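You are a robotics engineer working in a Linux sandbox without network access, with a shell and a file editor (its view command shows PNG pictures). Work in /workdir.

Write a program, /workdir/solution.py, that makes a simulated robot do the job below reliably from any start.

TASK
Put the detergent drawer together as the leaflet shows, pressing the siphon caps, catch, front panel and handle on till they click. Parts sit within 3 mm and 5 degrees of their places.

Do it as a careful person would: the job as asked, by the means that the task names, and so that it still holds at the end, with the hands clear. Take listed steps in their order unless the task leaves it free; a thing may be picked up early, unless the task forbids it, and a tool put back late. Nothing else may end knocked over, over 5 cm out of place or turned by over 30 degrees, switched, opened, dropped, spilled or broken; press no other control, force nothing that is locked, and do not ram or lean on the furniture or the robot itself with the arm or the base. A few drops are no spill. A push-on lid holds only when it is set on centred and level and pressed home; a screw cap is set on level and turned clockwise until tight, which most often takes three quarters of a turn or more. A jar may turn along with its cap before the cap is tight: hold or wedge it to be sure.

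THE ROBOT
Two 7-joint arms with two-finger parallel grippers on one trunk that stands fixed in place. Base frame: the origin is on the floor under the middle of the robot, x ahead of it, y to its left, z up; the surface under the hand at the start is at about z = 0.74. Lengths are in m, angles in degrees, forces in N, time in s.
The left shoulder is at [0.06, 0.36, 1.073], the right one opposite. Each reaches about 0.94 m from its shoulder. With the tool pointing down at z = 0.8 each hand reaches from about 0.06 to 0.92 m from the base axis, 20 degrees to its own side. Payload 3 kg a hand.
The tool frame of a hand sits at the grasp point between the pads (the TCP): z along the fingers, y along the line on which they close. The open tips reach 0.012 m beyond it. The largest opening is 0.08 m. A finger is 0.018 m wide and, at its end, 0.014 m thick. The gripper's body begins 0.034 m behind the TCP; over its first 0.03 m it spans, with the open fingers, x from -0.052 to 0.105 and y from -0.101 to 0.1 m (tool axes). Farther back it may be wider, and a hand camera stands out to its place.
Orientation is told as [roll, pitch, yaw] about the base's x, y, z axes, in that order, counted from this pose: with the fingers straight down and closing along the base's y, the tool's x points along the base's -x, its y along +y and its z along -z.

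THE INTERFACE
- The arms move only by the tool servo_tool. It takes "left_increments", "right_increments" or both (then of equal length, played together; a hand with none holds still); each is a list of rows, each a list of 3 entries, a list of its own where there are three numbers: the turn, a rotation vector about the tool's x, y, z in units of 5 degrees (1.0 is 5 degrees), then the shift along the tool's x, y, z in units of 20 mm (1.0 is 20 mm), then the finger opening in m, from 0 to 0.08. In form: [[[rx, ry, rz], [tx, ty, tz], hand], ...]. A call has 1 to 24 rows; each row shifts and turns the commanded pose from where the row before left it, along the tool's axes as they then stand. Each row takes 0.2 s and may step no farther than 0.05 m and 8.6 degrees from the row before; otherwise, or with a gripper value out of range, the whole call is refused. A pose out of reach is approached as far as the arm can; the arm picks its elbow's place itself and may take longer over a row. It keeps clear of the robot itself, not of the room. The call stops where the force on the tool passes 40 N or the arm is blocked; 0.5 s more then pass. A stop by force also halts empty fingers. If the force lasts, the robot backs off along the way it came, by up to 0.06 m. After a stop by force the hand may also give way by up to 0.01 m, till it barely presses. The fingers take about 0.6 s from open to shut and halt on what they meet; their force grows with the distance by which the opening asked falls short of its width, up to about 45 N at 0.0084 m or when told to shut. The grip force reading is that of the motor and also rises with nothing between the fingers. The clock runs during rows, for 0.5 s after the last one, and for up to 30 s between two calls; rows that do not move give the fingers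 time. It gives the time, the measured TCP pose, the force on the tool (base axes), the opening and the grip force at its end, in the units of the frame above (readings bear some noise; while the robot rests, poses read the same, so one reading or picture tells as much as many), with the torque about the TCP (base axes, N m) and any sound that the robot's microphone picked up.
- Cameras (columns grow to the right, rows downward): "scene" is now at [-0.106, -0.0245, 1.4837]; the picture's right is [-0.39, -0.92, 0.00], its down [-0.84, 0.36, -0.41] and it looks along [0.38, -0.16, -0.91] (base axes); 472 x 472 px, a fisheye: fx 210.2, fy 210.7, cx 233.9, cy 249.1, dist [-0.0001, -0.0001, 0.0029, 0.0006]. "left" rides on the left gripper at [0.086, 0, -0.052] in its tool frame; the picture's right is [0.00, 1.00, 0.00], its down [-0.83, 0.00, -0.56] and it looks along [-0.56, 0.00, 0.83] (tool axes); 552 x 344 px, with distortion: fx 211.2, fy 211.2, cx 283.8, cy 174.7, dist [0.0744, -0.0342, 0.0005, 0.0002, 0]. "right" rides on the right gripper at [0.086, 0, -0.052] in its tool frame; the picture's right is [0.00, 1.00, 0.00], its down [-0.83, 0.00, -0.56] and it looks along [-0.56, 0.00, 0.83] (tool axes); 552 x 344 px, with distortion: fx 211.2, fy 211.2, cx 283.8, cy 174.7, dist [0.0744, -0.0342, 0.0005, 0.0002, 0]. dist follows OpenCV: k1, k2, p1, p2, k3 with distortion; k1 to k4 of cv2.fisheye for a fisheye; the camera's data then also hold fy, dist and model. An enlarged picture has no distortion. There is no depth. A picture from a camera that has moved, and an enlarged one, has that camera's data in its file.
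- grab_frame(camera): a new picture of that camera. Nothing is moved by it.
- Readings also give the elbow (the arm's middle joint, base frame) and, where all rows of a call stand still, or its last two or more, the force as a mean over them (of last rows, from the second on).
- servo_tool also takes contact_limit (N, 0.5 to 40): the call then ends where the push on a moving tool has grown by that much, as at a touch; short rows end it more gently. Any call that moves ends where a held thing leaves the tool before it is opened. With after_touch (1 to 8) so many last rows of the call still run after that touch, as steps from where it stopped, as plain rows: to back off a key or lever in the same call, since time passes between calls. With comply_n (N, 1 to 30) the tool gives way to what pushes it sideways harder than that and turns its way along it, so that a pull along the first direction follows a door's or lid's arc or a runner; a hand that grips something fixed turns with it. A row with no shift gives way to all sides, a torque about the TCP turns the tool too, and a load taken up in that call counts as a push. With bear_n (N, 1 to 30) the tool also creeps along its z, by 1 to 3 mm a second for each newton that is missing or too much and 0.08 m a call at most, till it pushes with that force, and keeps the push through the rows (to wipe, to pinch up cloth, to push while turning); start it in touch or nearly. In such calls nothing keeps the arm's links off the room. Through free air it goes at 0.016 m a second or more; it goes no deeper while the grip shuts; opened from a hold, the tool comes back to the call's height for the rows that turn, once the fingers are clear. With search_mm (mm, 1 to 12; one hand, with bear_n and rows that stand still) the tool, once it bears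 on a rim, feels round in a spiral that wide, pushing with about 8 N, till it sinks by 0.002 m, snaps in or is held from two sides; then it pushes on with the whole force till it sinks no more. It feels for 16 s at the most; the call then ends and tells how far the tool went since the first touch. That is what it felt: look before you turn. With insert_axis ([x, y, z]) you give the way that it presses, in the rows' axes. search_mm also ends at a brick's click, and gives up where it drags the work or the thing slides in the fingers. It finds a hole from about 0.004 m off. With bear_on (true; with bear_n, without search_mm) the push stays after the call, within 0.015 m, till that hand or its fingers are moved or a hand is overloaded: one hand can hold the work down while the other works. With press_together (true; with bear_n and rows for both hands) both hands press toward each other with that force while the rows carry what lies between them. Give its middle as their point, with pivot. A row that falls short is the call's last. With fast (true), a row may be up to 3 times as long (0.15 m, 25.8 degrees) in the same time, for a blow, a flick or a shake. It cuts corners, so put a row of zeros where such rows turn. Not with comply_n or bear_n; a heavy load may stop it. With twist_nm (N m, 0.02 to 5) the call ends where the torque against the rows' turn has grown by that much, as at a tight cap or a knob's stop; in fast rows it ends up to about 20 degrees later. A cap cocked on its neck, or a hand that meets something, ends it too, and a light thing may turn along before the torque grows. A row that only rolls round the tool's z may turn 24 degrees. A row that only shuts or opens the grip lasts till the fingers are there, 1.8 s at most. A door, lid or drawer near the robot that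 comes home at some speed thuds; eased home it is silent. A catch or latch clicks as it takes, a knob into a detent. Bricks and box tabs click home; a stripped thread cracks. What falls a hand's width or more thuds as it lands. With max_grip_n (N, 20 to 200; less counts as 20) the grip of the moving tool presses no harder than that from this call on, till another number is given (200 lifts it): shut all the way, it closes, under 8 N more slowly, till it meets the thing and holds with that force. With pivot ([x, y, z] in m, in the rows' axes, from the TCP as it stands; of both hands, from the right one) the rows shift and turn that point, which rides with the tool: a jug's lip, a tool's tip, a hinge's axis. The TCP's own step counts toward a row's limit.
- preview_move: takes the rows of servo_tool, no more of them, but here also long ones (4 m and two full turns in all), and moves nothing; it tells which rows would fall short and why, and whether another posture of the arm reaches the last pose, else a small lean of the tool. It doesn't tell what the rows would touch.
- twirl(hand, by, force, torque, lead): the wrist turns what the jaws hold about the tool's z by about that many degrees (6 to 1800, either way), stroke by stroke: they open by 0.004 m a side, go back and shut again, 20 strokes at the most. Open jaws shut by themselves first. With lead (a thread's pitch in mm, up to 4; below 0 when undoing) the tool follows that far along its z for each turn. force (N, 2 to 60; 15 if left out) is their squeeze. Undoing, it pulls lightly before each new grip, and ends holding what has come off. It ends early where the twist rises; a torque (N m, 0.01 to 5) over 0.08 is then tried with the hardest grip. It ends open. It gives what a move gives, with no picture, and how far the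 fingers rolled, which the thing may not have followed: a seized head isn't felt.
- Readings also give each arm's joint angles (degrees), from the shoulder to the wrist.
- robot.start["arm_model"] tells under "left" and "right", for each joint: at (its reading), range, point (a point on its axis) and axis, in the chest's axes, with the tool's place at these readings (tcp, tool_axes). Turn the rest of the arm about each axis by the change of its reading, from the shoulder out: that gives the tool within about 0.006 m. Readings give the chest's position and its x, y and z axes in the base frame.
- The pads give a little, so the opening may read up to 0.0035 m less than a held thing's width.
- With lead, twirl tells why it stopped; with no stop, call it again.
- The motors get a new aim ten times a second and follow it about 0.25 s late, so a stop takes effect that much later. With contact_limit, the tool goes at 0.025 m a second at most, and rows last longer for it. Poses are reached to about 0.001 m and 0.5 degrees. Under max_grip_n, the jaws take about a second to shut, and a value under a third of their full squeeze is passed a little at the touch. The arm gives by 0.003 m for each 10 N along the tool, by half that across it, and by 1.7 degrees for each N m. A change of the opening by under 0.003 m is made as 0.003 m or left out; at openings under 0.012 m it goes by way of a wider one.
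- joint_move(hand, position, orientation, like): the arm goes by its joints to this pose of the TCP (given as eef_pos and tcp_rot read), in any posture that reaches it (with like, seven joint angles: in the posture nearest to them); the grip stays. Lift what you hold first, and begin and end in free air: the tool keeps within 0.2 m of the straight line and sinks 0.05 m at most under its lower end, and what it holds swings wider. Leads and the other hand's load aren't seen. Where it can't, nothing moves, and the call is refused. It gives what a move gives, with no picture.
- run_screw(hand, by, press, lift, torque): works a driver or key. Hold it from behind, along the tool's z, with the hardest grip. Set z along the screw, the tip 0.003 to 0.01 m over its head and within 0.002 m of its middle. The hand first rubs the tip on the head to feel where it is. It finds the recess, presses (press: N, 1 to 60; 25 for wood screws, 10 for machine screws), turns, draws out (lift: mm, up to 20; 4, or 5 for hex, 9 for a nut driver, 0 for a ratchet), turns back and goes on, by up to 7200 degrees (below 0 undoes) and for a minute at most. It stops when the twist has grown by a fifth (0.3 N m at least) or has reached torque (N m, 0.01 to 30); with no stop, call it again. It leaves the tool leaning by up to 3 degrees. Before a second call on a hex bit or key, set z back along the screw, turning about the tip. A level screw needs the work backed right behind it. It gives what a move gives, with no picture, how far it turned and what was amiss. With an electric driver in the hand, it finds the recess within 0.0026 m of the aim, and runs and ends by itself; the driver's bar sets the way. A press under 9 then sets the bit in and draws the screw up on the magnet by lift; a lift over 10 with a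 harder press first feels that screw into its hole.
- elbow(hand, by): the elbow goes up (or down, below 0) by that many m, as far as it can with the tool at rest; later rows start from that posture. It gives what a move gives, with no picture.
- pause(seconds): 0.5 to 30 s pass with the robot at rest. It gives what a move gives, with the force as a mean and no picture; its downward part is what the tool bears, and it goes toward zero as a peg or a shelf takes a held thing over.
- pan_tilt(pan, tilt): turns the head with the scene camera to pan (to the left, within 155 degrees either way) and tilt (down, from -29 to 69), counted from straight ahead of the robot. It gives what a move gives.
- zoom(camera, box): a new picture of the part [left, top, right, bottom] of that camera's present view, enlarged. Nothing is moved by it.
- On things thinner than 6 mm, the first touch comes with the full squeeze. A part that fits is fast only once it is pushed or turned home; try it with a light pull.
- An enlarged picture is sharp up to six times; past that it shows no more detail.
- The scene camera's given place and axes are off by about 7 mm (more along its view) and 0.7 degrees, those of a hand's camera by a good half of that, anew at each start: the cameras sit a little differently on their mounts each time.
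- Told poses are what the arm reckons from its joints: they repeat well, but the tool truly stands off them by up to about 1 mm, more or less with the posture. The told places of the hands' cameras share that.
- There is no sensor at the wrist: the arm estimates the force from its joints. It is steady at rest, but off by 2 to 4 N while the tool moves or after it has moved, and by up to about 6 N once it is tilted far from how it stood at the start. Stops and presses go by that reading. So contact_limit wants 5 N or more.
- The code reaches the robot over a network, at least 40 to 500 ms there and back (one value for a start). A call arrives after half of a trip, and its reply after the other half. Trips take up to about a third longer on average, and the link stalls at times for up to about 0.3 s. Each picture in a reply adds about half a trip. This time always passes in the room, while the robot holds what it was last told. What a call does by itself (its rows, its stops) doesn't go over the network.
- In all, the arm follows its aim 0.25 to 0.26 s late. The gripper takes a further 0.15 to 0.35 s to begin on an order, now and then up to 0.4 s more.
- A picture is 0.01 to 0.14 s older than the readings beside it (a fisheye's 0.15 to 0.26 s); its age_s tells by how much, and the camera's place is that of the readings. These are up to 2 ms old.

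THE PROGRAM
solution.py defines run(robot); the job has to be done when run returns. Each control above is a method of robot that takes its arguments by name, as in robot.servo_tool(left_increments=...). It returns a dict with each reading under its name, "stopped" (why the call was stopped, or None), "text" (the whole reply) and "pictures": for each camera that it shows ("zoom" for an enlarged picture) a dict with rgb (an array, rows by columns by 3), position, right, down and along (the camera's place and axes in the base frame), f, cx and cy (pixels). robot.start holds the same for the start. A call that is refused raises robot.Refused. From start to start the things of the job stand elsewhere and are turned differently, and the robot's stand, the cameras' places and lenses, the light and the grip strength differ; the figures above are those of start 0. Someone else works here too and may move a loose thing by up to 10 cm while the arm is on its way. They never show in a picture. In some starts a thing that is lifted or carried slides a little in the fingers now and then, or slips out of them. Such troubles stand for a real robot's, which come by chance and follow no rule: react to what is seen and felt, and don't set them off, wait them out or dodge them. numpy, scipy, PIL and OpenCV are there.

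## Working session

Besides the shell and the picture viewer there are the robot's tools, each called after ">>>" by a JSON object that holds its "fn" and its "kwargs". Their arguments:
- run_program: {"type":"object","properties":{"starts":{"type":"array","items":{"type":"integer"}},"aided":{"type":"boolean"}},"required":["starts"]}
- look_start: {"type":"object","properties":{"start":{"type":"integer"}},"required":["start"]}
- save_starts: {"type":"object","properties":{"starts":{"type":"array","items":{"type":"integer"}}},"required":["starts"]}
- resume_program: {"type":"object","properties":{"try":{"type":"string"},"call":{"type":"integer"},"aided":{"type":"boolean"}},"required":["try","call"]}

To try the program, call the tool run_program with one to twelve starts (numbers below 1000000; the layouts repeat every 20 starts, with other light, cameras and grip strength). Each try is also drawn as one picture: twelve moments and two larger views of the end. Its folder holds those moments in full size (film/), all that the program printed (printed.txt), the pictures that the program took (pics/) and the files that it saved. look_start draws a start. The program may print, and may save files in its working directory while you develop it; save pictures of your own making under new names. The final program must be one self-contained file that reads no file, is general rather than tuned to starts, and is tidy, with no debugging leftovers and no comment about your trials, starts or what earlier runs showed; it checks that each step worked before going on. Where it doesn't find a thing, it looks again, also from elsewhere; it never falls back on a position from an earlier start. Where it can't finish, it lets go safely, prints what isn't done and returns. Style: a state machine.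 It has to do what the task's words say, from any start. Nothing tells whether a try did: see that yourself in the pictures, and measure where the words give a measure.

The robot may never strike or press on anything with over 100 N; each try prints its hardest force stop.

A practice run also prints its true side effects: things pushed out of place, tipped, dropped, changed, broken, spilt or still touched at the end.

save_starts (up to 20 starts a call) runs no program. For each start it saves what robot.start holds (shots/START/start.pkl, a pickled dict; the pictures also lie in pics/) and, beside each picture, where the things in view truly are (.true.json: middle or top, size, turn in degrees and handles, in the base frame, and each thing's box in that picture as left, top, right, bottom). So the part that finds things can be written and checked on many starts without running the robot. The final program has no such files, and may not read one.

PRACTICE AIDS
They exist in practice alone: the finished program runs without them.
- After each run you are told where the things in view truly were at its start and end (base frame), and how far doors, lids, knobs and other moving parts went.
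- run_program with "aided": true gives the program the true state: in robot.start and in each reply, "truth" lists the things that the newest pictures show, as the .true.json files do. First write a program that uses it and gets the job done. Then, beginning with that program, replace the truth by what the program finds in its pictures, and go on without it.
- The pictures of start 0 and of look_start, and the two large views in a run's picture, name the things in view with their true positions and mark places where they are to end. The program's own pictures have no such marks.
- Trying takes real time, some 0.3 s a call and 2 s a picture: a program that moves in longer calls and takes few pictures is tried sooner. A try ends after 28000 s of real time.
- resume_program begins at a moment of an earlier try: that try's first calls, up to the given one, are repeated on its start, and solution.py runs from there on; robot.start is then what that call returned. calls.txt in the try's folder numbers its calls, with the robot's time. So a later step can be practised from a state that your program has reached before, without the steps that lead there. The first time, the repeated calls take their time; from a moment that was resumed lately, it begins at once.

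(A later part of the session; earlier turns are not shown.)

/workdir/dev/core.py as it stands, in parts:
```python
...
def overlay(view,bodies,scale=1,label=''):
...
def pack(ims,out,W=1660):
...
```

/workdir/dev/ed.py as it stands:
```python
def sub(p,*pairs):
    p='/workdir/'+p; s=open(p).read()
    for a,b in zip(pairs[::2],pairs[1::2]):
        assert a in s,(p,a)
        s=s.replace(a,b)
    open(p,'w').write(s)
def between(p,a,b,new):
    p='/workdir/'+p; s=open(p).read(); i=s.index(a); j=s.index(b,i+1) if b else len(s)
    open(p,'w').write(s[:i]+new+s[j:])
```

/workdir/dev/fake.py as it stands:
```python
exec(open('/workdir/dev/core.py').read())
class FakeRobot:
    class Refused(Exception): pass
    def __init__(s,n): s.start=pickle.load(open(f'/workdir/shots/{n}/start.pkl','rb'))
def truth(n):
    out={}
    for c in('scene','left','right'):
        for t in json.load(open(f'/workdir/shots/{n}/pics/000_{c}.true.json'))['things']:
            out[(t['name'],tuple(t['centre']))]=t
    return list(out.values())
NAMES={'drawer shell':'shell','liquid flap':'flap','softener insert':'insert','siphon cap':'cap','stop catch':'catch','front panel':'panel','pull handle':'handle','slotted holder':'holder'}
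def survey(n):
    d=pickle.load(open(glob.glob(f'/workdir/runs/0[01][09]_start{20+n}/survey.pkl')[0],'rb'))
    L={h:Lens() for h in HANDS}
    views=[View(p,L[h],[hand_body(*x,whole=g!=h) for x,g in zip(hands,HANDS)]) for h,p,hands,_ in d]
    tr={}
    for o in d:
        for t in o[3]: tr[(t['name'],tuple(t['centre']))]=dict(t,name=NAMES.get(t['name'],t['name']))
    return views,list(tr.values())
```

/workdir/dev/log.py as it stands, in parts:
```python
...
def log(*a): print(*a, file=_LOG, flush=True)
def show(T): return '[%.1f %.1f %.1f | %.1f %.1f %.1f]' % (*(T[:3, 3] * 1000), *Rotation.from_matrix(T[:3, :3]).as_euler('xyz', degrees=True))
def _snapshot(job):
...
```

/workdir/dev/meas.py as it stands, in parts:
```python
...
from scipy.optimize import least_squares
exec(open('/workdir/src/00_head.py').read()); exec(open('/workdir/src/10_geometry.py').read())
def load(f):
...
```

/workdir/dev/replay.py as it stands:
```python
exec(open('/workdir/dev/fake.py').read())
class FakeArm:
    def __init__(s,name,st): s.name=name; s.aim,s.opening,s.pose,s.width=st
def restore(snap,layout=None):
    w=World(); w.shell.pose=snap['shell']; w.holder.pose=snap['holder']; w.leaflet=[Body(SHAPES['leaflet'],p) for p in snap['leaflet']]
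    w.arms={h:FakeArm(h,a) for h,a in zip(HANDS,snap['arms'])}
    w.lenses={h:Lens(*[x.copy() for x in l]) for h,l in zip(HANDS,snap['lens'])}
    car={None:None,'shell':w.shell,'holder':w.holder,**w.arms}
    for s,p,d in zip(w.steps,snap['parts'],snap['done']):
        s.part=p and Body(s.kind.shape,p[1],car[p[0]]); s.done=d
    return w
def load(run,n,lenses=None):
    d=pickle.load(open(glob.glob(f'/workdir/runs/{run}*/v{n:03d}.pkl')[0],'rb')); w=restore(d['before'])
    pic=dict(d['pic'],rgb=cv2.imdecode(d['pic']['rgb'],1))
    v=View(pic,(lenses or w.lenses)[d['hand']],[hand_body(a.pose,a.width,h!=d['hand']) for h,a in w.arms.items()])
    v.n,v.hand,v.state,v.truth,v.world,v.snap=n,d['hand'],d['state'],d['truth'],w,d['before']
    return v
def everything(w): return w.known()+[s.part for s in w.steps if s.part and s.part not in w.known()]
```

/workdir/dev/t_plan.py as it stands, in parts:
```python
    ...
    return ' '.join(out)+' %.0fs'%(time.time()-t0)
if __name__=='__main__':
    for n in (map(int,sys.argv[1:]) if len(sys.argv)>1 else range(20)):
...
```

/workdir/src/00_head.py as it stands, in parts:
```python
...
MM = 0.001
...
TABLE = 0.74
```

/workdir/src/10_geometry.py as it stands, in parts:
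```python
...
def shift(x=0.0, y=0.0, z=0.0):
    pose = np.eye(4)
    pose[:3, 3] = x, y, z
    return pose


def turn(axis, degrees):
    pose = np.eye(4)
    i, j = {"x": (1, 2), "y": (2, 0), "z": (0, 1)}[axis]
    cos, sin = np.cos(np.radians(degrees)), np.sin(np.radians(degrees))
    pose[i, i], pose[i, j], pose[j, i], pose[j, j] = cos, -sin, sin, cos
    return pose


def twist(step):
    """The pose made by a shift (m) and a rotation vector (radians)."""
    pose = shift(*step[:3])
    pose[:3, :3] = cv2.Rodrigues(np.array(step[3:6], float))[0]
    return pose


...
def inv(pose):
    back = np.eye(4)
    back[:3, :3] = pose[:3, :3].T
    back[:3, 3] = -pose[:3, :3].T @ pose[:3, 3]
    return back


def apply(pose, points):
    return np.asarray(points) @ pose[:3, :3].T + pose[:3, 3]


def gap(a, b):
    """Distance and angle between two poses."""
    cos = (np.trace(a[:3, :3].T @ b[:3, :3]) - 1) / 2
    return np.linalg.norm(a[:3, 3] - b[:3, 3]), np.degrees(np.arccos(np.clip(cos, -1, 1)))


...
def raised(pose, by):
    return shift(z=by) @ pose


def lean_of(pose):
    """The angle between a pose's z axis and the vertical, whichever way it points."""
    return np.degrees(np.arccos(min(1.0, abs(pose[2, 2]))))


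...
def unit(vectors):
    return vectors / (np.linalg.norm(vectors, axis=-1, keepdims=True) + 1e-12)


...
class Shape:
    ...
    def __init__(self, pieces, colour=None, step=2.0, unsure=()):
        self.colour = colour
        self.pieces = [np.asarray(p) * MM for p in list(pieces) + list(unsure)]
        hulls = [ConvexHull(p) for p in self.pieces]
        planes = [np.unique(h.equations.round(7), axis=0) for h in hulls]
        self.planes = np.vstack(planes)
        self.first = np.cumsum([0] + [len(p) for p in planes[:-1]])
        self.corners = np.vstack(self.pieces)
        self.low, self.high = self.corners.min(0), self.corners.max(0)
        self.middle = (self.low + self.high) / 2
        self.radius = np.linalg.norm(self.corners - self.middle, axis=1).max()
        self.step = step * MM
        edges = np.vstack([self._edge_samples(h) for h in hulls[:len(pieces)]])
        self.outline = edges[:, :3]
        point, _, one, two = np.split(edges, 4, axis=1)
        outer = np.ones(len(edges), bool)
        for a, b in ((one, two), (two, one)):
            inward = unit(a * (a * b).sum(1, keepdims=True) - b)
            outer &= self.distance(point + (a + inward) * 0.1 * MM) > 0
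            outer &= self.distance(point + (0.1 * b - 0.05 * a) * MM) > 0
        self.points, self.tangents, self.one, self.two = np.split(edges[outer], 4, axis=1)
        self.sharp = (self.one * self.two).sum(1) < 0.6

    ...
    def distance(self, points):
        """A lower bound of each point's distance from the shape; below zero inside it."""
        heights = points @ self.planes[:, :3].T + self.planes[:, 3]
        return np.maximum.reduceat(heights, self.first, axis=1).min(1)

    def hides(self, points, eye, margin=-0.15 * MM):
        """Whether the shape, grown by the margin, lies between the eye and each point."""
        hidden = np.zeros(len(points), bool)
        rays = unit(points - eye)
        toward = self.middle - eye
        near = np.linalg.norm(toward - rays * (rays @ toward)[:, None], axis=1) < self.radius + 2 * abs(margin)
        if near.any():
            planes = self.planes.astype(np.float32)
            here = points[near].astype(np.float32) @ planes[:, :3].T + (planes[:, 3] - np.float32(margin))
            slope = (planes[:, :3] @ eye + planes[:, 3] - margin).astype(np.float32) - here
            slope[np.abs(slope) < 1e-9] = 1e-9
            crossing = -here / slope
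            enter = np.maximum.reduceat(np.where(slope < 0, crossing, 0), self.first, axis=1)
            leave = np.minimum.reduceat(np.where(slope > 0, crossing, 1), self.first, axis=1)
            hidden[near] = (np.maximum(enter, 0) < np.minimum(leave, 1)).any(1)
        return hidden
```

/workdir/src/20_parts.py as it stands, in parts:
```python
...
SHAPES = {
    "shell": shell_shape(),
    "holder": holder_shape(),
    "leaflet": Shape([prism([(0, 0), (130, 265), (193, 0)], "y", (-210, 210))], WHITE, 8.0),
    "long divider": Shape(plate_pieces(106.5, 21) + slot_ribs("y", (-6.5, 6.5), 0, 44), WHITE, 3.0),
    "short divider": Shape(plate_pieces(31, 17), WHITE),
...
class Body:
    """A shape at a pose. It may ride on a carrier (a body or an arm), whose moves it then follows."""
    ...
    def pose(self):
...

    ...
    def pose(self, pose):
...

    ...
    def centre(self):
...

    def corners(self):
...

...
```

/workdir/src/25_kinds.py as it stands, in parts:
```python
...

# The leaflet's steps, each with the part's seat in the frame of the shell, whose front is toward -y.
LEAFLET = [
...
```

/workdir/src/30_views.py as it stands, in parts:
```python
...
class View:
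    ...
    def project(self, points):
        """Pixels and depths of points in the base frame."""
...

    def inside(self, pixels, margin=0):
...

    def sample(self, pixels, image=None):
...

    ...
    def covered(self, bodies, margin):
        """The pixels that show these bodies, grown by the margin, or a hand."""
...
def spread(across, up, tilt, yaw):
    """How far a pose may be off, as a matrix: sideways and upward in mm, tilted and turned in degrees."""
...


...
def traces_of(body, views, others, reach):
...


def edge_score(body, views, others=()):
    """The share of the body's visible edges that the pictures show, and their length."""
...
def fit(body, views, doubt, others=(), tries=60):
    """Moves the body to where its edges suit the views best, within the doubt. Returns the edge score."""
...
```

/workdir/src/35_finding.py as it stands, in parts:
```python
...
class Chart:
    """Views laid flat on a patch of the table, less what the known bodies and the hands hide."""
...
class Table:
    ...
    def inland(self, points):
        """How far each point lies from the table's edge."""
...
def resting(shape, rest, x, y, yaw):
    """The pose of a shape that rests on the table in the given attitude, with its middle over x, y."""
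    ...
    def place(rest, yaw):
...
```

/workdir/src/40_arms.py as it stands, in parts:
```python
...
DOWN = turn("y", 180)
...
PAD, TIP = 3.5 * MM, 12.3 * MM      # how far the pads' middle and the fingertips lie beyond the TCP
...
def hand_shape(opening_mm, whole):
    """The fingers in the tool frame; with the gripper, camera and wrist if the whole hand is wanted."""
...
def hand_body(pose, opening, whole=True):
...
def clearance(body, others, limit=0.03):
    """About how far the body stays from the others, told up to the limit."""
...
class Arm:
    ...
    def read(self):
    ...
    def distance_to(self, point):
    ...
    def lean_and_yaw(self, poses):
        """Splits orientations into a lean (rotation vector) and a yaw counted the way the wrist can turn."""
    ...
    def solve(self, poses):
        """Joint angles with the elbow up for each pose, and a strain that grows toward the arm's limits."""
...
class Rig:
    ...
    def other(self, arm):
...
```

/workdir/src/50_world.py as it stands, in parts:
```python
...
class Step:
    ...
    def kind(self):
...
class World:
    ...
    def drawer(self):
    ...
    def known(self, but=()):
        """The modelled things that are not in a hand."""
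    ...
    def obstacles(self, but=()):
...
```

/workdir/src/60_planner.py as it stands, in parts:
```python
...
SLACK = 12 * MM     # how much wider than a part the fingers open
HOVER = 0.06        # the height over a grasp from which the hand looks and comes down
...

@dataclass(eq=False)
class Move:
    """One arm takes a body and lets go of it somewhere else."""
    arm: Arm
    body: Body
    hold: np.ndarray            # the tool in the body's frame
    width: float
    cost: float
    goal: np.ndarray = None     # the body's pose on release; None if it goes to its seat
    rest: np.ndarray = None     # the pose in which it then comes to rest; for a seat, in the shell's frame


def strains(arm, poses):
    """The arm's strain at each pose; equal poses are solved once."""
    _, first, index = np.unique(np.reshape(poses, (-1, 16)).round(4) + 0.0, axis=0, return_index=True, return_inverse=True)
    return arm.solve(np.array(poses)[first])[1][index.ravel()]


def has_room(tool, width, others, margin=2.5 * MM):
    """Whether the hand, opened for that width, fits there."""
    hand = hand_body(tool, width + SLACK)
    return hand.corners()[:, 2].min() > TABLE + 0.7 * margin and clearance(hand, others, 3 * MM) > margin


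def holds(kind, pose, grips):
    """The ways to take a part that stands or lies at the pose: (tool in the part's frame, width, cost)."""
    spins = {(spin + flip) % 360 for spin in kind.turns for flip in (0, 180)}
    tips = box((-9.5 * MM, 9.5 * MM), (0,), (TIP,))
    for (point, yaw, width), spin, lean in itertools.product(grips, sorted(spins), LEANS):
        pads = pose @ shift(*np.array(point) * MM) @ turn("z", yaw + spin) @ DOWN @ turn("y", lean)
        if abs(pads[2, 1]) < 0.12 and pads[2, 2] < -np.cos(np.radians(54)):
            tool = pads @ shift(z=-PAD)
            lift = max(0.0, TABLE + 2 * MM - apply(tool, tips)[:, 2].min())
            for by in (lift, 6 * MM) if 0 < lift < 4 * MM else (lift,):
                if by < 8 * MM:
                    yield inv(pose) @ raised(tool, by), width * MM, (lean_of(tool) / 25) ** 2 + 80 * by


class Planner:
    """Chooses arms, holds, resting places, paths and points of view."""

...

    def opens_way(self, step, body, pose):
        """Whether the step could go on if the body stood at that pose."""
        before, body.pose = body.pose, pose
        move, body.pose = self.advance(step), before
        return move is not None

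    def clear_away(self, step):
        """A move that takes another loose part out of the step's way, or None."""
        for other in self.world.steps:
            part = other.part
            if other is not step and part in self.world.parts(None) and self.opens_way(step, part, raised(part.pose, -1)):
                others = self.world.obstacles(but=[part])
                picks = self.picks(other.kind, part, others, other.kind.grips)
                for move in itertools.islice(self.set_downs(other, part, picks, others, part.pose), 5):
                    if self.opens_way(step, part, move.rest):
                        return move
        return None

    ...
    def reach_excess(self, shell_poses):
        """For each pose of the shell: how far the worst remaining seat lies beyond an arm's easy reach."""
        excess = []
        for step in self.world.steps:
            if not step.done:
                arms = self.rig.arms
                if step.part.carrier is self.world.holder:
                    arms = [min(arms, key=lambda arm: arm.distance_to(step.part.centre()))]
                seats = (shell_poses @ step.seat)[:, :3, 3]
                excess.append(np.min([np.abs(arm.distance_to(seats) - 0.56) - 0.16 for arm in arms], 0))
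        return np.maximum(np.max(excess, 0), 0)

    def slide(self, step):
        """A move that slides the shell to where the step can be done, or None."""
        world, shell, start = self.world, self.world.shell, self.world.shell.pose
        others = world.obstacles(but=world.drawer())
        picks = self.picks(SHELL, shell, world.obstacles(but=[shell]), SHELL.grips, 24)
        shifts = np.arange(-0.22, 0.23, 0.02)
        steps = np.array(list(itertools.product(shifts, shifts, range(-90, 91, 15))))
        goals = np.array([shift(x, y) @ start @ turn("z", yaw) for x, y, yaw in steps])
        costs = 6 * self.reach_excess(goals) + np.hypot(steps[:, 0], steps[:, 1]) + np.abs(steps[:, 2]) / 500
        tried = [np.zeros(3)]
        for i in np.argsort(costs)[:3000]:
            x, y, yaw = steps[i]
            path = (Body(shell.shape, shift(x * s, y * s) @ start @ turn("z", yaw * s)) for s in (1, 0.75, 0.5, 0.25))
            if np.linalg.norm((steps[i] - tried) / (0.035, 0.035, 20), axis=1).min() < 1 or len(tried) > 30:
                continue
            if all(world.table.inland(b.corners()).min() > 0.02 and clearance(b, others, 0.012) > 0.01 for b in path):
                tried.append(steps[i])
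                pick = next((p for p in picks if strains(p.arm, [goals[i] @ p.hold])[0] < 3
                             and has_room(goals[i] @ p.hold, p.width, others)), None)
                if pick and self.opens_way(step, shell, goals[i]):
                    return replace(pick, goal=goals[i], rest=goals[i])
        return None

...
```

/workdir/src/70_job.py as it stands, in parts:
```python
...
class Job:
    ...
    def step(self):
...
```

View /tmp/o.png

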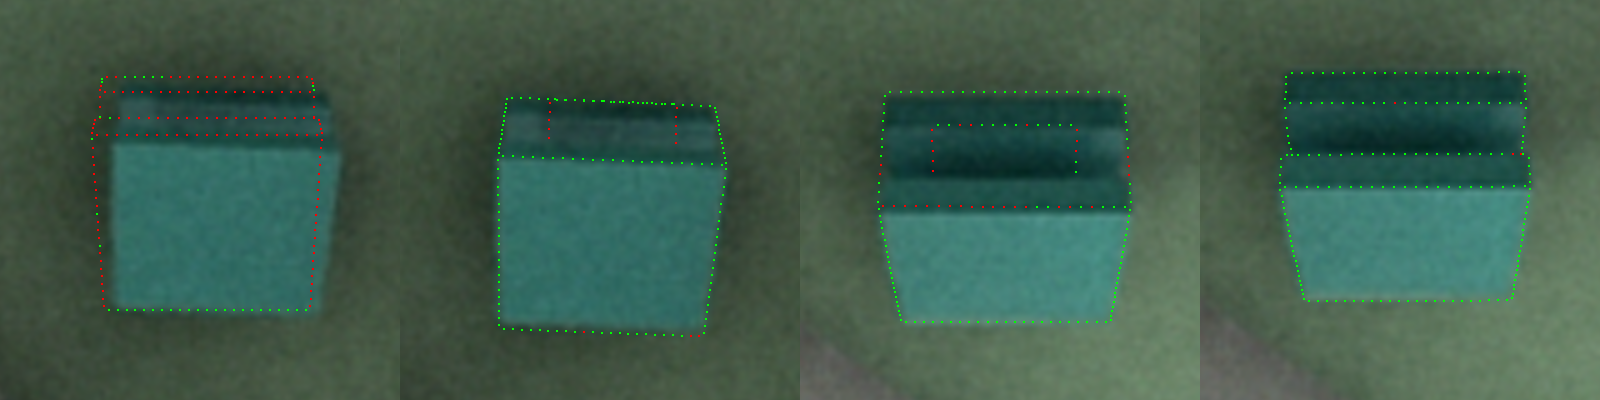

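```bash
cd /workdir && cp -r src dev/src_016 && python3 - <<'E'
exec(open('/workdir/dev/ed.py').read())
between('src/10_geometry.py','    def hides(self, points, eye','','''    def blocks(self, points, eye, margin=0.0):
        """How far along the way from each point to the eye the shape, grown by the margin, ends; 0 if it is missed."""
        share = np.zeros(len(points))
        rays = unit(points - eye)
        toward = self.middle - eye
        near = np.linalg.norm(toward - rays * (rays @ toward)[:, None], axis=1) < self.radius + 2 * abs(margin)
        if near.any():
            planes = self.planes.astype(np.float32)
            here = points[near].astype(np.float32) @ planes[:, :3].T + (planes[:, 3] - np.float32(margin))
            slope = (planes[:, :3] @ eye + planes[:, 3] - margin).astype(np.float32) - here
            slope[np.abs(slope) < 1e-9] = 1e-9
            crossing = -here / slope
            enter = np.maximum(np.maximum.reduceat(np.where(slope < 0, crossing, 0), self.first, axis=1), 0)
            leave = np.minimum(np.minimum.reduceat(np.where(slope > 0, crossing, 1), self.first, axis=1), 1)
            share[near] = np.where(enter < leave, leave, 0).max(1)
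        return share

    def surface(self, count, random):
        """About so many points spread over the outer faces, their normals and the area that each stands for."""
        triangles = np.vstack([hull.points[hull.simplices] for hull in self.hulls])
        normals = np.vstack([hull.equations[:, :3] for hull in self.hulls])
        areas = np.linalg.norm(np.cross(*(triangles[:, 1:] - triangles[:, :1]).transpose(1, 0, 2)), axis=1).cumsum() / 2
        index = np.searchsorted(areas, (np.arange(count) + 0.5) * areas[-1] / count)
        points = (random.dirichlet((1, 1, 1), count)[:, :, None] * triangles[index]).sum(1)
        outer = self.distance(points + 0.1 * MM * normals[index]) > 0
        return points[outer], normals[index][outer], areas[-1] / count
''')
sub('src/10_geometry.py','''        hulls = [ConvexHull(p) for p in self.pieces]
''','''        self.hulls = hulls = [ConvexHull(p) for p in self.pieces]
''')
sub('src/20_parts.py','''    def hides(self, points, eye, margin=-0.15 * MM):
        back = inv(self.pose)
        return self.shape.hides(apply(back, points), apply(back, eye), margin)
''','''    def blocks(self, points, eye, margin=0.0):
        back = inv(self.pose)
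        return self.shape.blocks(apply(back, points), apply(back, eye), margin)

    def hides(self, points, eye, margin=-0.15 * MM):
        return self.blocks(points, eye, margin) > 0
''')
E
cat > src/37_search.py <<'E'


class Clues:
    """The signs of a fallen part in one view: its colour and the edges that nothing known accounts for.
    The view is laid flat on the table, so that a point shows where the ray from the eye through it lands."""
    SLANTS = 8

    def __init__(self, view, colour, known, place):
        self.eye = view.pose()[:3, 3]
        alike = [body for body in known if body.shape.colour == colour]
        self.chart = chart = Chart([view], alike, place[:2], (0.25, 0.25), 1.4 * MM, 2 * MM)
        points = np.dstack([chart.grid, np.full(chart.grid.shape[:2], TABLE)])
        self.colour = np.nan_to_num(2 * chart.layers(colour)[0] - 1)

        share = [np.max([body.blocks(row, self.eye) for body in known], 0) for row in np.array_split(points[::2, ::2].reshape(-1, 3), 8)]
        share = np.concatenate(share).reshape(points[::2, ::2].shape[:2]).repeat(2, 0).repeat(2, 1)[:len(points), :len(points)]
        pixels, depth = view.project(points)
        seen = view.inside(pixels, 3) & (depth > 0.02) & (view.sample(pixels, view.covered([], 0)) == 0)
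        self.floor = np.where(seen, TABLE + share * (self.eye[2] - TABLE) - 3 * MM, np.inf)

        flat = np.log(view.sample(pixels))
        slope = [cv2.Sobel(flat, cv2.CV_32F, *order).mean(2) / 4 for order in ((0, 1), (1, 0))]
        steep, slant = np.hypot(*slope), np.arctan2(slope[1], slope[0]) + np.pi / 2
        strength = seen * (steep > 0.75 * cv2.dilate(steep, np.ones((5, 5)))) * steep ** 2 / (steep ** 2 + 0.08 ** 2)
        explained = np.zeros_like(steep)
        for trace in traces_of_all(known, view):
            ends = [trace.world + side * trace.body.shape.tangents[trace.index] @ trace.body.pose[:3, :3].T * trace.length for side in (-0.5, 0.5)]
            cv2.polylines(explained, np.round(self.cells(np.stack(ends, 1))[..., ::-1]).astype(np.int32), False, 1.0, 2)
        self.edges = {}
        for reach in (5, 2):
            layers = [(strength * (1 - explained) * np.cos(slant - k * np.pi / self.SLANTS) ** 8).astype(np.float32) for k in range(self.SLANTS)]
            grown = [cv2.dilate(layer, np.ones((reach + 1 - reach % 2,) * 2)) for layer in layers]
            self.edges[reach] = np.array([cv2.GaussianBlur(layer, (0, 0), reach / 2) for layer in grown])

    def cells(self, points):
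        rays = points - self.eye.astype(points.dtype)
        stretch = np.float32(TABLE - self.eye[2]) / np.minimum(rays[..., 2:], -0.01)
        return (rays[..., :2] * stretch + (self.eye[:2] - self.chart.grid[0, 0]).astype(points.dtype)) / self.chart.cell

    def lookup(self, points):
        """The cells in which the points show, and whether nothing known hides them."""
        cells = self.cells(points)
        rows, columns = np.moveaxis((cells + 0.5).astype(np.int32).clip(0, len(self.floor) - 1), -1, 0)
        return cells, (rows, columns), points[..., 2] > self.floor[rows, columns]


def traces_of_all(bodies, view):
    return [trace for body in bodies for trace in traces_of(body, [view], bodies, 0.0)]


class Search:
    """Finds a part that may lie in any way, by trying many poses and improving the best ones."""

    def __init__(self, shape, views, known, place):
        self.shape, self.place, self.random = shape, place, np.random.default_rng(0)
        self.clues = [Clues(view, shape.colour, known, place) for view in views]
        self.faces, self.normals, self.area = shape.surface(110, self.random)
        sharp = np.flatnonzero(shape.sharp)
        self.edges = sharp[np.linspace(0, len(sharp) - 1, 90).astype(int)]
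        self.length = shape.step * len(sharp) / 90

    def merits(self, rotations, centres, reach):
        """For each pose, the area (m2) of the clues that speak for it, less those against it."""
        shape, turned = self.shape, rotations.transpose(0, 2, 1).astype(np.float32)

        def placed(points):
            return (points - shape.middle).astype(np.float32) @ turned + centres[:, None].astype(np.float32)
        faces, edges = placed(self.faces), placed(shape.points[self.edges])
        onward = placed(shape.points[self.edges] + 3 * MM * shape.tangents[self.edges])
        merit = -np.maximum(TABLE - edges[..., 2].min(1), 0) * shape.radius * 2 * len(self.clues)
        for clue in self.clues:
            toward = unit(((clue.eye - centres)[:, None] @ rotations)[:, 0]).astype(np.float32)
            _, index, shown = clue.lookup(faces)
            merit = merit + self.area * (shown * clue.colour[index] * np.maximum(toward @ self.normals.T, 0)).sum(1)
            cells, index, shown = clue.lookup(edges)
            along = clue.cells(onward) - cells
            slant = np.round(np.arctan2(along[..., 1], along[..., 0]) * clue.SLANTS / np.pi).astype(int) % clue.SLANTS
            rim = (toward @ shape.one[self.edges].T > 0) != (toward @ shape.two[self.edges].T > 0)
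            merit = merit + 8 * MM * self.length * (shown * rim * (clue.edges[reach][slant, *index] - 0.15)).sum(1)
        return merit

    def guesses(self):
        """The best poses found, as bodies, no two of them alike."""
        random, radius, count = self.random, self.shape.radius, 8000
        spots = np.r_[self.place[:2], TABLE] + random.uniform((-0.15, -0.15, 0), (0.15, 0.15, 0.075), (200000, 3))
        promise = 0.0
        for clue in self.clues:
            _, index, shown = clue.lookup(spots)
            promise = promise + np.where(shown, clue.colour[index], -0.15)
        weights = np.exp(8 * np.minimum(promise / len(self.clues), 0.5))
        centres = random.choice(spots, count, p=weights / weights.sum()) + random.normal(0, 0.1 * radius, (count, 3))
        rotations = Rotation.random(count, random).as_matrix()
        merits = self.merits(rotations, centres, 5)
        for kept, stride, reach in ((300, 0.25, 5), (120, 0.12, 5), (60, 0.06, 5), (40, 0.03, 2)):
            best = np.argsort(-merits)[:kept]
            rotations, centres = rotations[best], centres[best]
            for _ in range(7):
                steps = random.normal(0, stride, (kept, 8, 6)) * random.uniform(0.2, 1, (kept, 8, 1)) * (np.arange(8) > 0)[:, None]
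                rotations = Rotation.from_rotvec(steps[..., 3:].reshape(-1, 3)).as_matrix() @ rotations.repeat(8, 0)
                centres = (centres[:, None] + 0.5 * radius * steps[..., :3]).reshape(-1, 3)
                merits = self.merits(rotations, centres, reach)
                best = merits.reshape(kept, 8).argmax(1) + 8 * np.arange(kept)
                rotations, centres, merits = rotations[best], centres[best], merits[best]
        poses = np.tile(np.eye(4), (len(merits), 1, 1))
        poses[:, :3, :3], poses[:, :3, 3] = rotations, centres - rotations @ self.shape.middle
        return [(merits[i], Body(self.shape, poses[i])) for i in np.argsort(-merits)]
E
cat > dev/t_search.py <<'E'
exec(open('/workdir/dev/replay.py').read())
def case(run,ns,i,place=None,drop=True):
    views=[load(run,n) for n in ns]; w=load(run,ns[-1]).world
    for v in views: v.lens=w.lenses[v.hand]
    part=w.steps[i].part; known=w.known(but=[part]); shape=w.steps[i].kind.shape
    if place is None: place=part.centre()+(0.03,-0.02,0)
    t=time.time(); s=Search(shape,views,known,np.array(place)); t1=time.time(); g=s.guesses(); t2=time.time()
    out=[]
    for m,b in g:
        if len(out)<6 and all(np.abs(b.corners().mean(0)-o.corners().mean(0)).max()>0.008 or abs(b.pose[:3,2]@o.pose[:3,2])<0.95 or b.pose[:3,2]@o.pose[:3,2]<0 for _,o in out): out.append((m,b))
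    print(run,w.steps[i].name,'%.1f %.1f'%(t1-t,t2-t1),'truth',part and show(part.pose))
    res=[]
    for m,b in out:
        sc=fit(b,views,spread(3,3,4,4),known,20); sc,L=edge_score(b,views,known)
        m2=s.merits(b.pose[None,:3,:3],b.centre()[None],2)[0]
        print('   %5.0f %5.0f  %.2f %4.0f %4.0f clr %.1f'%(m*1e6,m2*1e6,sc,L*1e3,(sc-.25)*L*1e3,clearance(b,known)*1e3),show(b.pose)); res.append((m2,b))
    b=max(res,key=lambda r:r[0])[1]; ims=[]
    for v in views[:3]:
        px,d=v.project(b.centre()[None]); im=overlay(v,[b],2); ims.append(cv2.getRectSubPix(im,(270,220),tuple(map(float,px[0]*2))))
    return ims,s
if __name__=='__main__':
    ims=[]
    for a in [('016_start72',(10,12,13),0,(0.65,0.26,0.76)),('016_start65',(24,26,27),2,(0.48,0.11,0.76)),('015_start42',(68,69,70,71),2),('015_start42',(68,69,70,71),6),('015_start42',(68,69,70,71),1),('015_start42',(68,69,70,71),8)]:
        ims+=case(*a)[0]
    pack(ims,'/tmp/o.png')
E
python3 dev/t_search.py
```

```text
016_start72 long divider 0.9 1.3 truth None
   17225 16940  0.45 2490  499 clr -1.4 [634.3 257.9 752.9 | -41.61 -0.22 100.59]
   14475 15903  0.45 2493  500 clr -1.1 [634.2 257.9 753.2 | 41.42 0.34 -79.41]
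   14350 13032  0.39 2463  350 clr -4.8 [605.1 252.1 786.7 | -138.66 0.38 -79.38]
   13906 17057  0.45 2487  498 clr -1.8 [634.3 258.0 752.6 | -41.94 -0.14 100.59]
   13273 12725  0.28 2466   81 clr -0.9 [596.6 250.5 783.9 | -122.56 0.86 -79.14]
   12859 12266  0.27 2277   57 clr -1.5 [590.8 251.6 761.1 | -97.25 -0.58 -79.46]
016_start65 short divider 0.9 1.3 truth None
    1279   709  0.21  668  -25 clr 2.5 [478.6 109.4 795.4 | 29.93 82.44 98.83]
    1210   561  0.22  702  -23 clr 2.7 [490.6 144.5 775.3 | -3.76 24.81 -112.87]
    1204   433  0.25  542   -2 clr -1.8 [492.6 143.6 820.5 | -175.11 15.21 70.91]
    1160   928  0.23  474   -8 clr 3.5 [485.8 119.2 820.2 | 171.10 41.71 -117.71]
    1138   498  0.26  564    3 clr 4.1 [486.6 134.1 769.9 | -3.22 -12.84 -111.63]
    1127   684  0.23  596   -9 clr 5.5 [499.8 164.1 800.2 | 88.01 -85.00 -18.47]
015_start42 short divider 1.2 1.7 truth [567.6 75.7 744.1 | -0.02 -0.04 82.17]
    1912   875  0.25 1138    1 clr -0.9 [473.5 70.6 810.6 | -170.34 14.85 96.06]
    1884  1259  0.26 1136    7 clr -1.4 [467.7 76.7 777.8 | -40.03 73.43 -125.41]
    1883  1617  0.22 1272  -39 clr -0.8 [470.7 79.4 781.7 | 108.80 -76.54 -17.68]
    1867  1541  0.25 1294    4 clr -1.1 [467.2 54.3 761.4 | -12.47 2.86 -90.74]
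    1824  1540  0.27 1122   17 clr -1.3 [478.9 82.3 795.6 | 146.86 -63.00 -60.52]
    1811  1079  0.27 1094   27 clr -1.4 [476.2 55.3 817.2 | 163.37 -18.52 -84.36]
015_start42 catch 1.2 1.5 truth [449.1 11.0 773.0 | -0.02 -0.04 82.17]
    2794  2547  0.20  938  -43 clr -4.6 [454.5 1.8 797.0 | -115.14 20.26 -5.62]
    2743  2369  0.19 1087  -61 clr -4.3 [449.6 -0.5 792.8 | -94.89 2.56 -19.86]
    2615  2183  0.22 1103  -30 clr -2.4 [449.7 -1.3 787.7 | -71.66 15.98 -15.43]
    2600  2082  0.20 1090  -59 clr -3.8 [453.8 -0.8 791.2 | -89.38 11.54 -5.31]
015_start42 flap 1.2 1.6 truth [556.9 -2.1 744.0 | -0.02 -0.04 82.17]
    1268   999  0.17  536  -44 clr -0.8 [560.9 23.9 744.7 | -0.68 -2.09 81.90]
    1107   806  0.16  772  -67 clr 5.6 [562.8 28.1 795.1 | -17.90 86.29 -114.89]
    1090   562  0.18  762  -57 clr 3.0 [563.2 24.4 799.1 | -9.98 80.46 -107.58]
    1059    66  0.21  662  -29 clr -1.9 [561.2 35.5 789.1 | 168.62 82.63 69.98]
    1039   620  0.16  740  -65 clr -1.2 [556.1 -38.9 801.9 | 176.52 81.33 -99.01]
    1002   259  0.18  630  -44 clr -2.0 [551.8 -44.4 785.7 | 138.49 86.01 -141.43]
015_start42 handle 1.1 1.4 truth [669.5 -280.0 740.0 | 0.00 0.00 -60.00]
   14133 12754  0.30 2660  132 clr 30.0 [655.3 -282.0 760.3 | -76.30 -5.19 -61.22]
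   13852 12194  0.42 2056  350 clr 30.0 [683.8 -277.5 756.3 | 85.66 -5.73 -61.92]
   12923 12012  0.35 2694  259 clr 30.0 [659.5 -289.9 769.6 | -93.29 1.06 -61.71]
   12513 13234  0.33 2778  235 clr 30.0 [656.4 -283.9 770.0 | -94.85 1.67 -62.06]
   12372 10290  0.35 2548  250 clr 30.0 [683.9 -275.4 772.5 | -84.22 8.53 118.52]
   12244 10080  0.42 2832  483 clr 30.0 [664.1 -284.2 742.6 | -16.47 -2.01 -61.92]
```

```bash
cd /workdir && python3 - <<'E'
exec(open('/workdir/dev/ed.py').read())
between('src/25_kinds.py','@dataclass(eq=False)','# The leaflet\'s steps','''@dataclass(eq=False)
class Kind:
    """What is known of one kind of part. Lengths are in mm."""
    shape: Shape
    grips: list                 # (middle of the pads, axis of closing, width); the first is the plain one, for seating
    turns: tuple = (0, 180)     # yaws that leave it looking the same
    rests: list = ()            # the attitudes it rests in on the table, each with the yaws to try
    stand: np.ndarray = None    # a plate's place in the holder
    entry: float = 0.0          # how far above its seat it first meets the drawer
    loose: float = 0.0          # how far above its seat it may be let go
    bite: float = 0.0           # for a part that clicks: below this height it is in its guides
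    detour: tuple = ()          # (backward offset, height) points that it passes on its way down
    crown: tuple = ()           # where fingertips can press it home

    @property
    def is_plate(self):
        return self.stand is not None


def rests(*attitudes):
    return [(turn(axis, degrees), np.arange(0, span, 15)) for axis, degrees, span in attitudes]


def plate_kind(name, stand, entry, half, tab):
    grips = [((0, 0, 56.5), "y", 3), ((0, 0, 53), "x", 2 * tab - 2), ((0, 0, 57.5), "x", 2 * tab - 2), ((0, 0, 31), "z", 62)]
    grips += [((x, 0, z), "y", 3) for x in {half - 9, 0.55 * half} for z in (7, 38)] + [((half - 7, 0, 22), "y", 3)]
    grips += [((0, 0, 26), "x", 2 * half)] if half < 33 else [((tab + 12, 0, 22.5), "z", 45)]
    return Kind(SHAPES[name], grips, rests=rests(("x", 90, 360)), stand=stand, entry=entry, loose=26, crown=(0, 0, 62))


SHELL = Kind(SHAPES["shell"], turns=(0,),
             grips=[((x, y, 45), "x", 3) for x in (-78.5, 78.5) for y in (-80, -35, 35, 80)]
             + [((x, y, 45), "y", 3) for x, y in ((-22, -108.5), (-6, 108.5), (50, 108.5))])
KINDS = {
    "long divider": plate_kind("long divider", shift(0, 0, 0.01), 46, 106.5, 21),
    "flap": plate_kind("flap", shift(-0.058, -0.055, 0.01), 62, 43, 21.5),
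    "short divider": plate_kind("short divider", shift(0.0575, -0.055, 0.01), 62, 31, 17),
    "cap": Kind(SHAPES["cap"], [((0, 0, 29.5), "x", 21), ((0, 0, 12), "x", 16), ((0, 0, 16.5), "z", 33)],
                tuple(range(0, 360, 30)), rests(("x", 0, 1), ("x", 85, 360), ("x", 180, 1)),
                entry=24, loose=12, bite=17, crown=(0, 0, 33)),
    "insert": Kind(SHAPES["insert"], [((0, 0, 57.5), "x", 4), ((0, 0, 57.5), "y", 38), ((0, 0, 24), "x", 60),
                                      ((28.4, 0, 7), "x", 3), ((28.4, 0, 20), "y", 64), ((0, 44, 40.5), "z", 3)],
                   rests=rests(("x", 0, 180), ("y", 88.5, 360)), entry=46, loose=20, crown=(0, 0, 60)),
    "catch": Kind(SHAPES["catch"], [((0, 0, 23.5), "y", 16), ((0, 0, 22), "x", 28), ((0, 0, 12), "y", 16), ((0, 0, 15.5), "z", 31)],
                  rests=rests(("x", 0, 180), ("x", 90, 360), ("y", 90, 360)), entry=17, loose=8, bite=12, crown=(0, 0, 31)),
    "panel": Kind(SHAPES["panel"], [((0, 0, 49.5), "y", 7), ((0, 0, 26.5), "z", 53), ((0, 0, 7), "y", 7)]
                  + [((side * 67.25, 0, 66), "x", 55.5) for side in (-1, 1)]
                  + [((side * x, 0, z), "y", 7) for side in (-1, 1) for x, z in ((52, 69), (86, 69), (86, 9))],
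                  (0,), rests(("x", 90, 360), ("x", -90, 360)), stand=shift(0, 0.055, 0.01), entry=48, loose=22, bite=34,
                  detour=((-2, 52), (-2, 45), (2, 45), (2, 44.5), (1, 38)), crown=(0, 0, 53)),
    "handle": Kind(SHAPES["handle"], [((0, 0, 21.5), "y", 29), ((0, 8, 14), "z", 28), ((0, 8, 7), "y", 13), ((0, -12.5, 22), "z", 8)],
                   (0,), rests(("x", 0, 360), ("x", -90, 360), ("x", 180, 360)), entry=28, loose=12, bite=20, crown=(0, 8, 28)),
}

''')
between('src/60_planner.py','LEANS = ','    def opens_way(','''PLAIN = 16          # a plain hold leans by no more than this from the part's own upright
CLOSING = {"x": turn("z", 90), "y": np.eye(4), "z": turn("x", 90)}


@dataclass(eq=False)
class Move:
    """One arm takes a body and lets go of it somewhere else."""
    arm: Arm
    body: Body
    hold: np.ndarray            # the tool in the body's frame
    ease: np.ndarray            # how the tool stands off that till the fingers close and turn the body
    width: float
    cost: float
    goal: np.ndarray = None     # the body's pose on release; None if it goes to its seat
    rest: np.ndarray = None     # the pose in which it then comes to rest; for a seat, in the shell's frame
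    early: float = 0.0          # how far above the seat the fingers let go

    def tool(self):
        return self.body.pose @ self.hold @ self.ease


def strains(arm, poses):
    """The arm's strain at each pose; equal poses are solved once."""
    _, first, index = np.unique(np.reshape(poses, (-1, 16)).round(4) + 0.0, axis=0, return_index=True, return_inverse=True)
    return arm.solve(np.array(poses)[first])[1][index.ravel()]


def strains_with_hover(arm, tools):
    return strains(arm, list(tools) + [raised(tool, HOVER) for tool in tools]).reshape(2, -1).max(0)


def has_room(tool, width, others, margin=2.5 * MM):
    """Whether the hand, opened for that width, fits there. Only the fingertips may touch the table."""
    hand = hand_body(tool, width + SLACK)
    heights = hand.corners()[:, 2] - TABLE
    return heights.min() > -MM and heights[16:].min() > margin and clearance(hand, others, 3 * MM) > margin


@functools.cache
def pad_poses(kind, count):
    """Every way for the pads to meet the part at its first so many grips, each with its width and the grip's number."""
    ways = {}
    for number, (point, axis, width) in enumerate(kind.grips[:count]):
        for spin, lean, flip in itertools.product(kind.turns, np.arange(-180, 180, 7.5), (0, 180)):
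            pads = turn("z", spin) @ shift(*np.array(point) * MM) @ CLOSING[axis] @ DOWN @ turn("y", lean) @ turn("z", flip)
            ways.setdefault((pads.round(5) + 0.0).tobytes(), (pads, width * MM, number))
    return list(ways.values())


def holds(kind, pose, plain):
    """The ways to take a part that stands or lies at the pose: (hold, ease, width, cost)."""
    steepest = 0.12 if abs(apply(pose, kind.shape.corners)[:, 2].min() - TABLE) < MM and not kind.is_plate else 0.88
    for local, width, number in pad_poses(kind, 1 if plain else None):
        pads = pose @ local
        if abs(pads[2, 1]) > steepest or pads[2, 2] > -0.3 or (plain and local[2, 2] > -np.cos(np.radians(PLAIN))):
            continue
        slope = np.degrees(np.arcsin(pads[2, 1]))
        level = pads[:3, :3].T @ unit(np.cross((0, 0, 1), pads[:3, 1]))
        for eased in (0, np.clip(slope, -18, 18)) if abs(slope) > 12 else (0,):
            ease = shift(z=PAD) @ twist(np.r_[0, 0, 0, level * np.radians(eased)]) @ shift(z=-PAD)
            tool = pads @ shift(z=-PAD) @ ease
            if lean_of(tool) < 54 and tool[2, 2] < 0 and abs(slope - eased) < 45:
                thin = pads[2, 3] < TABLE + 7.2 * MM
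                lowest = apply(tool, hand_shape(round((width + SLACK) / MM), False).corners)[:, 2].min()
                lift = max(0.0, TABLE + (-0.5 if thin else 2) * MM - lowest)
                for by in (lift, 6 * MM) if 0 < lift < 4 * MM else (lift,):
                    if by < (13 if thin else 8) * MM:
                        cost = (lean_of(tool) / 25) ** 2 + 80 * by + (eased / 15) ** 2 + (number > 1 and kind is not SHELL)
                        yield inv(pose) @ raised(tool, by) @ inv(ease), ease, width, cost


class Planner:
    """Chooses arms, holds, resting places, paths and points of view."""

    def __init__(self, rig, world):
        self.rig, self.world = rig, world

    def picks(self, kind, body, others, plain=False, most_strain=4):
        """The moves by which an arm can take the body, the easiest first."""
        ways = list(holds(kind, body.pose, plain))
        tools = [body.pose @ hold @ ease for hold, ease, _, _ in ways]
        room = functools.cache(lambda i: has_room(tools[i], ways[i][2], others + [body]))
        moves = []
        for arm in self.rig.arms:
            if tools and arm.distance_to(body.centre()) < 1.0:
                strain = strains_with_hover(arm, tools)
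                across = (min(0.0, arm.side * body.centre()[1]) / 0.2) ** 2
                moves += [Move(arm, body, *way[:3], way[3] + across + strain[i]) for i, way in enumerate(ways)
                          if strain[i] < most_strain and room(i)]
        return sorted(moves, key=lambda move: move.cost)

    def seat_holds(self, step):
        """The plain holds with which an arm could let go of the step's part at its seat."""
        kind, world = step.kind, self.world
        seated = Body(kind.shape, raised(world.shell.pose @ step.seat, kind.loose / 2 * MM))
        if clearance(seated, world.obstacles(but=world.drawer() + [step.part]), 8 * MM) < 7 * MM:
            return []
        return self.picks(kind, seated, world.obstacles(but=[step.part]), True, 1.5)

    def seating(self, step, picks, seats=None):
        """The best way to go on from one of these picks to the seat, or None."""
        kind, shell, others = step.kind, self.world.shell, self.world.obstacles(but=[step.part])
        seats = seats or [step.seat @ turn("z", spin) for spin in kind.turns]
        for early in np.array([0, 0.5, 1]) * kind.loose * MM:
            options = []
            for arm in self.rig.arms:
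                ways = list(itertools.product([pick for pick in picks if pick.arm is arm][:240 // len(seats)], seats))
                tools = np.array([raised(shell.pose @ seat @ pick.hold, early) for pick, seat in ways])
                if ways:
                    across = (min(0.0, arm.side * (shell.pose @ step.seat)[1, 3]) / 0.2) ** 2
                    options += [(pick.cost + across + strain + (lean_of(tool) / 11) ** 2 + abs(yaw) / 400, tool, pick, seat)
                                for (pick, seat), tool, strain, yaw
                                in zip(ways, tools, strains_with_hover(arm, tools), arm.lean_and_yaw(tools)[1])
                                if strain < (1.5 if lean_of(tool) < PLAIN else 3) and tool[2, 2] < -0.5]
            for cost, tool, pick, seat in sorted(options, key=lambda option: option[0])[:60]:
                if has_room(tool, pick.width, others):
                    return replace(pick, cost=cost, rest=seat, early=early)
        return None

    def free_spots(self, shape, others):
        """Places on the table with room for the shape, and how much room each has to spare."""
        spots = np.array([(x, y, TABLE + 4 * MM) for x in np.arange(0.34, 0.8, 0.03) for y in np.arange(-0.57, 0.6, 0.03)])
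        spare = np.min([body.distance(spots) for body in others] + [self.world.table.inland(spots) - 0.02], 0) - shape.radius
        return spots[spare > 0.015], spare[spare > 0.015]

    def landings(self, kind, picks, attitudes):
        """The best few ways to set a part down from these picks: (cost, pick, its attitude in the hand and at rest).
        It may be let go a little askew, so that the hand leans less; a plate falls flat from any slant."""
        ways = []
        for pick, attitude, (slant, cost) in itertools.product(picks, attitudes, zip((0, 30, 60) if kind.is_plate else (0, 5, 10), (0, 1, 4))):
            tool = attitude @ pick.hold
            if tool[2, 2] < -np.cos(np.radians(55 + slant)):
                held = twist(np.r_[0, 0, 0, unit(np.cross(tool[:3, 2], (0, 0, -1))) * np.radians(slant)]) @ attitude
                ways.append((pick.cost + cost + (lean_of(held @ pick.hold) / 25) ** 2, pick, held, attitude))
        roomy = (way for way in sorted(ways, key=lambda way: way[0])
                 if has_room(resting(kind.shape, way[2], 0, 0, 0) @ way[1].hold, way[1].width, []))
        return list(itertools.islice(roomy, 5))

    def set_downs(self, step, body, picks, attitudes):
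        """Ways to go on from these picks and set the part down in one of the attitudes, handy for its seat, the best first."""
        shape, seat, others = body.shape, (self.world.shell.pose @ step.seat)[:3, 3], self.world.obstacles(but=[step.part])
        finisher = min(self.rig.arms, key=lambda arm: arm.distance_to(seat))
        spots, spare = self.free_spots(shape, others)
        options = []
        for arm in self.rig.arms:
            awkward = sum(((a.distance_to(spots) - 0.56) / 0.14) ** 2 for a in (arm, finisher)) - 20 * np.minimum(spare, 0.08)
            awkward += 1.5 * (np.linalg.norm(spots - body.centre(), axis=1) + np.linalg.norm(spots - seat, axis=1))
            tries = [(cost + awkward[i], pick, resting(shape, held, *spots[i, :2], yaw), resting(shape, attitude, *spots[i, :2], yaw))
                     for cost, pick, held, attitude in self.landings(step.kind, [p for p in picks if p.arm is arm], attitudes)
                     for i in np.argsort(awkward)[:30:3] for yaw in range(0, 360, 30)]
            if tries:
                strain = strains(arm, [goal @ pick.hold for _, pick, goal, _ in tries])
                options += [replace(pick, cost=cost + s, goal=goal, rest=rest)
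                            for (cost, pick, goal, rest), s in zip(tries, strain) if s < 2.5]
        offered = []
        for move in sorted(options, key=lambda move: move.cost):
            fresh = all(np.dot(gap(move.rest, rest), (1 / 0.08, 1 / 70)) > 1 for rest in offered)
            if fresh and has_room(move.goal @ move.hold, move.width, others):
                offered.append(move.rest)
                yield move

    def next_move(self, step, body, stops):
        """The first move of a way to the step's seat that sets the part down so many times, or None."""
        kind, others = step.kind, self.world.obstacles(but=[step.part])
        picks = self.picks(kind, body, others, plain=True) if stops == 0 else []
        if not picks and (stops or (kind.is_plate and not body.carrier)):
            picks = self.picks(kind, body, others)
        if stops == 0:
            return self.seating(step, picks)
        upright = [[np.eye(4)]] if stops == 1 and not kind.is_plate else []
        for attitudes in upright or [[rest @ turn("z", spin) for spin in kind.turns] for rest, _ in kind.rests[:2]]:
            for move in itertools.islice(self.set_downs(step, body, picks, attitudes), 6):
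                if self.next_move(step, Body(body.shape, move.rest), stops - 1):
                    return move
        return None

    def advance(self, step):
        """The next move of the step's own part, or None if there is no way as things stand."""
        kind, part = step.kind, step.part
        if not self.seat_holds(step):
            return None
        standing = kind.is_plate and (part.carrier or self.picks(kind, part, self.world.obstacles(but=[part]), plain=True))
        return next(filter(None, (self.next_move(step, part, stops) for stops in range(1 if standing else 3))), None)

    def aside(self, step, picks):
        """Ways to go on from these picks and put the step's part anywhere on the table."""
        attitudes = [rest @ turn("z", spin) for rest, _ in step.kind.rests[:2] for spin in step.kind.turns]
        return self.set_downs(step, step.part, picks, attitudes)

''')
sub('src/60_planner.py','''                others = self.world.obstacles(but=[part])
                picks = self.picks(other.kind, part, others, other.kind.grips)
                for move in itertools.islice(self.set_downs(other, part, picks, others, part.pose), 5):
''','''                picks = self.picks(other.kind, part, self.world.obstacles(but=[part]))
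                for move in itertools.islice(self.aside(other, picks), 5):
''','''picks = self.picks(SHELL, shell, world.obstacles(but=[shell]), SHELL.grips, 24)''',
'''picks = [pick for pick in self.picks(SHELL, shell, world.obstacles(but=[shell])) if lean_of(pick.hold) < 24]''',
'''                if step.part.carrier is self.world.holder:''','''                if step.part and step.part.carrier is self.world.holder:''')
E
cat dev/t_plan.py
```

```text
exec(open('/workdir/dev/fake.py').read())
def load_world(n):
    d=pickle.load(open(f'/workdir/dev/worlds/{n}.pkl','rb')); _,tr=survey(n)
    w=World(); w.table=d['table']; w.leaflet=[Body(SHAPES['leaflet'],p) for p in d['leaflet']]
    T={t['name']:t for t in tr}
    w.shell.pose=on_table(*T['shell']['centre'][:2],T['shell']['yaw'])@shift(0,.0035,0); w.holder.pose=on_table(*T['holder']['centre'][:2],T['holder']['yaw'])
    caps=[t for t in tr if t['name']=='cap']
    for s,p in zip(w.steps,d['parts']):
        if s.kind.stand is None:
            t=T[s.name] if s.name!='cap' else min(caps,key=lambda t:np.hypot(*(p[:2,3]-t['centre'][:2])))
            if s.name=='cap' or t['tilt']>5:
                b=Body(s.kind.shape,p); b.pose=shift(*(t['centre'][:2]-b.centre()[:2]))@p; s.part=b
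            else: s.part=Body(s.kind.shape,on_table(*t['centre'][:2],t['yaw']))
    w.table.clutter=[c for c in w.table.clutter if all(np.linalg.norm((c.centre()-s.part.centre())[:2])>0.05 for s in w.steps)]
    return w
def simulate(n,w,verbose=False):
    rig=Rig(FakeRobot(n)); P=Planner(rig,w); out=[]; t0=time.time()
    for s in w.steps:
        for k in range(6):
            t1=time.time(); m=P.plan(s)
            if m is None: out.append('FAIL '+s.name); break
            body=m.body
            if body is w.shell: out.append('SLIDE(%s %.0f,%.0f,%.0f %.0fs)'%(m.arm.name[0],*((m.goal-w.shell.pose)[:2,3]*100),heading(inv(w.shell.pose)@m.goal),time.time()-t1))
            elif body is not s.part: out.append('CLEAR')
            tag=m.arm.name[0].upper()+'%.0f'%lean_of(body.pose@m.hold)
            if m.goal is None:
                s.part.carrier=w.shell; s.part.local=m.rest; s.done=True
                out.append('%s:%s>%.0f'%(s.name[:3],tag,lean_of(s.part.pose@m.hold))+('(%.1f)'%m.cost if m.cost>1.5 else '')); break
            if body is not w.shell: out.append('[%s>%.0f %.2f,%.2f]'%(tag,lean_of(m.goal@m.hold),*m.rest[:2,3]))
            body.pose=m.rest
        if not s.done: s.part.carrier=w.shell; s.part.local=s.seat; s.done=True
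    return ' '.join(out)+' %.0fs'%(time.time()-t0)
if __name__=='__main__':
    for n in (map(int,sys.argv[1:]) if len(sys.argv)>1 else range(20)):
        print(n,simulate(n,load_world(n)),flush=True)
```

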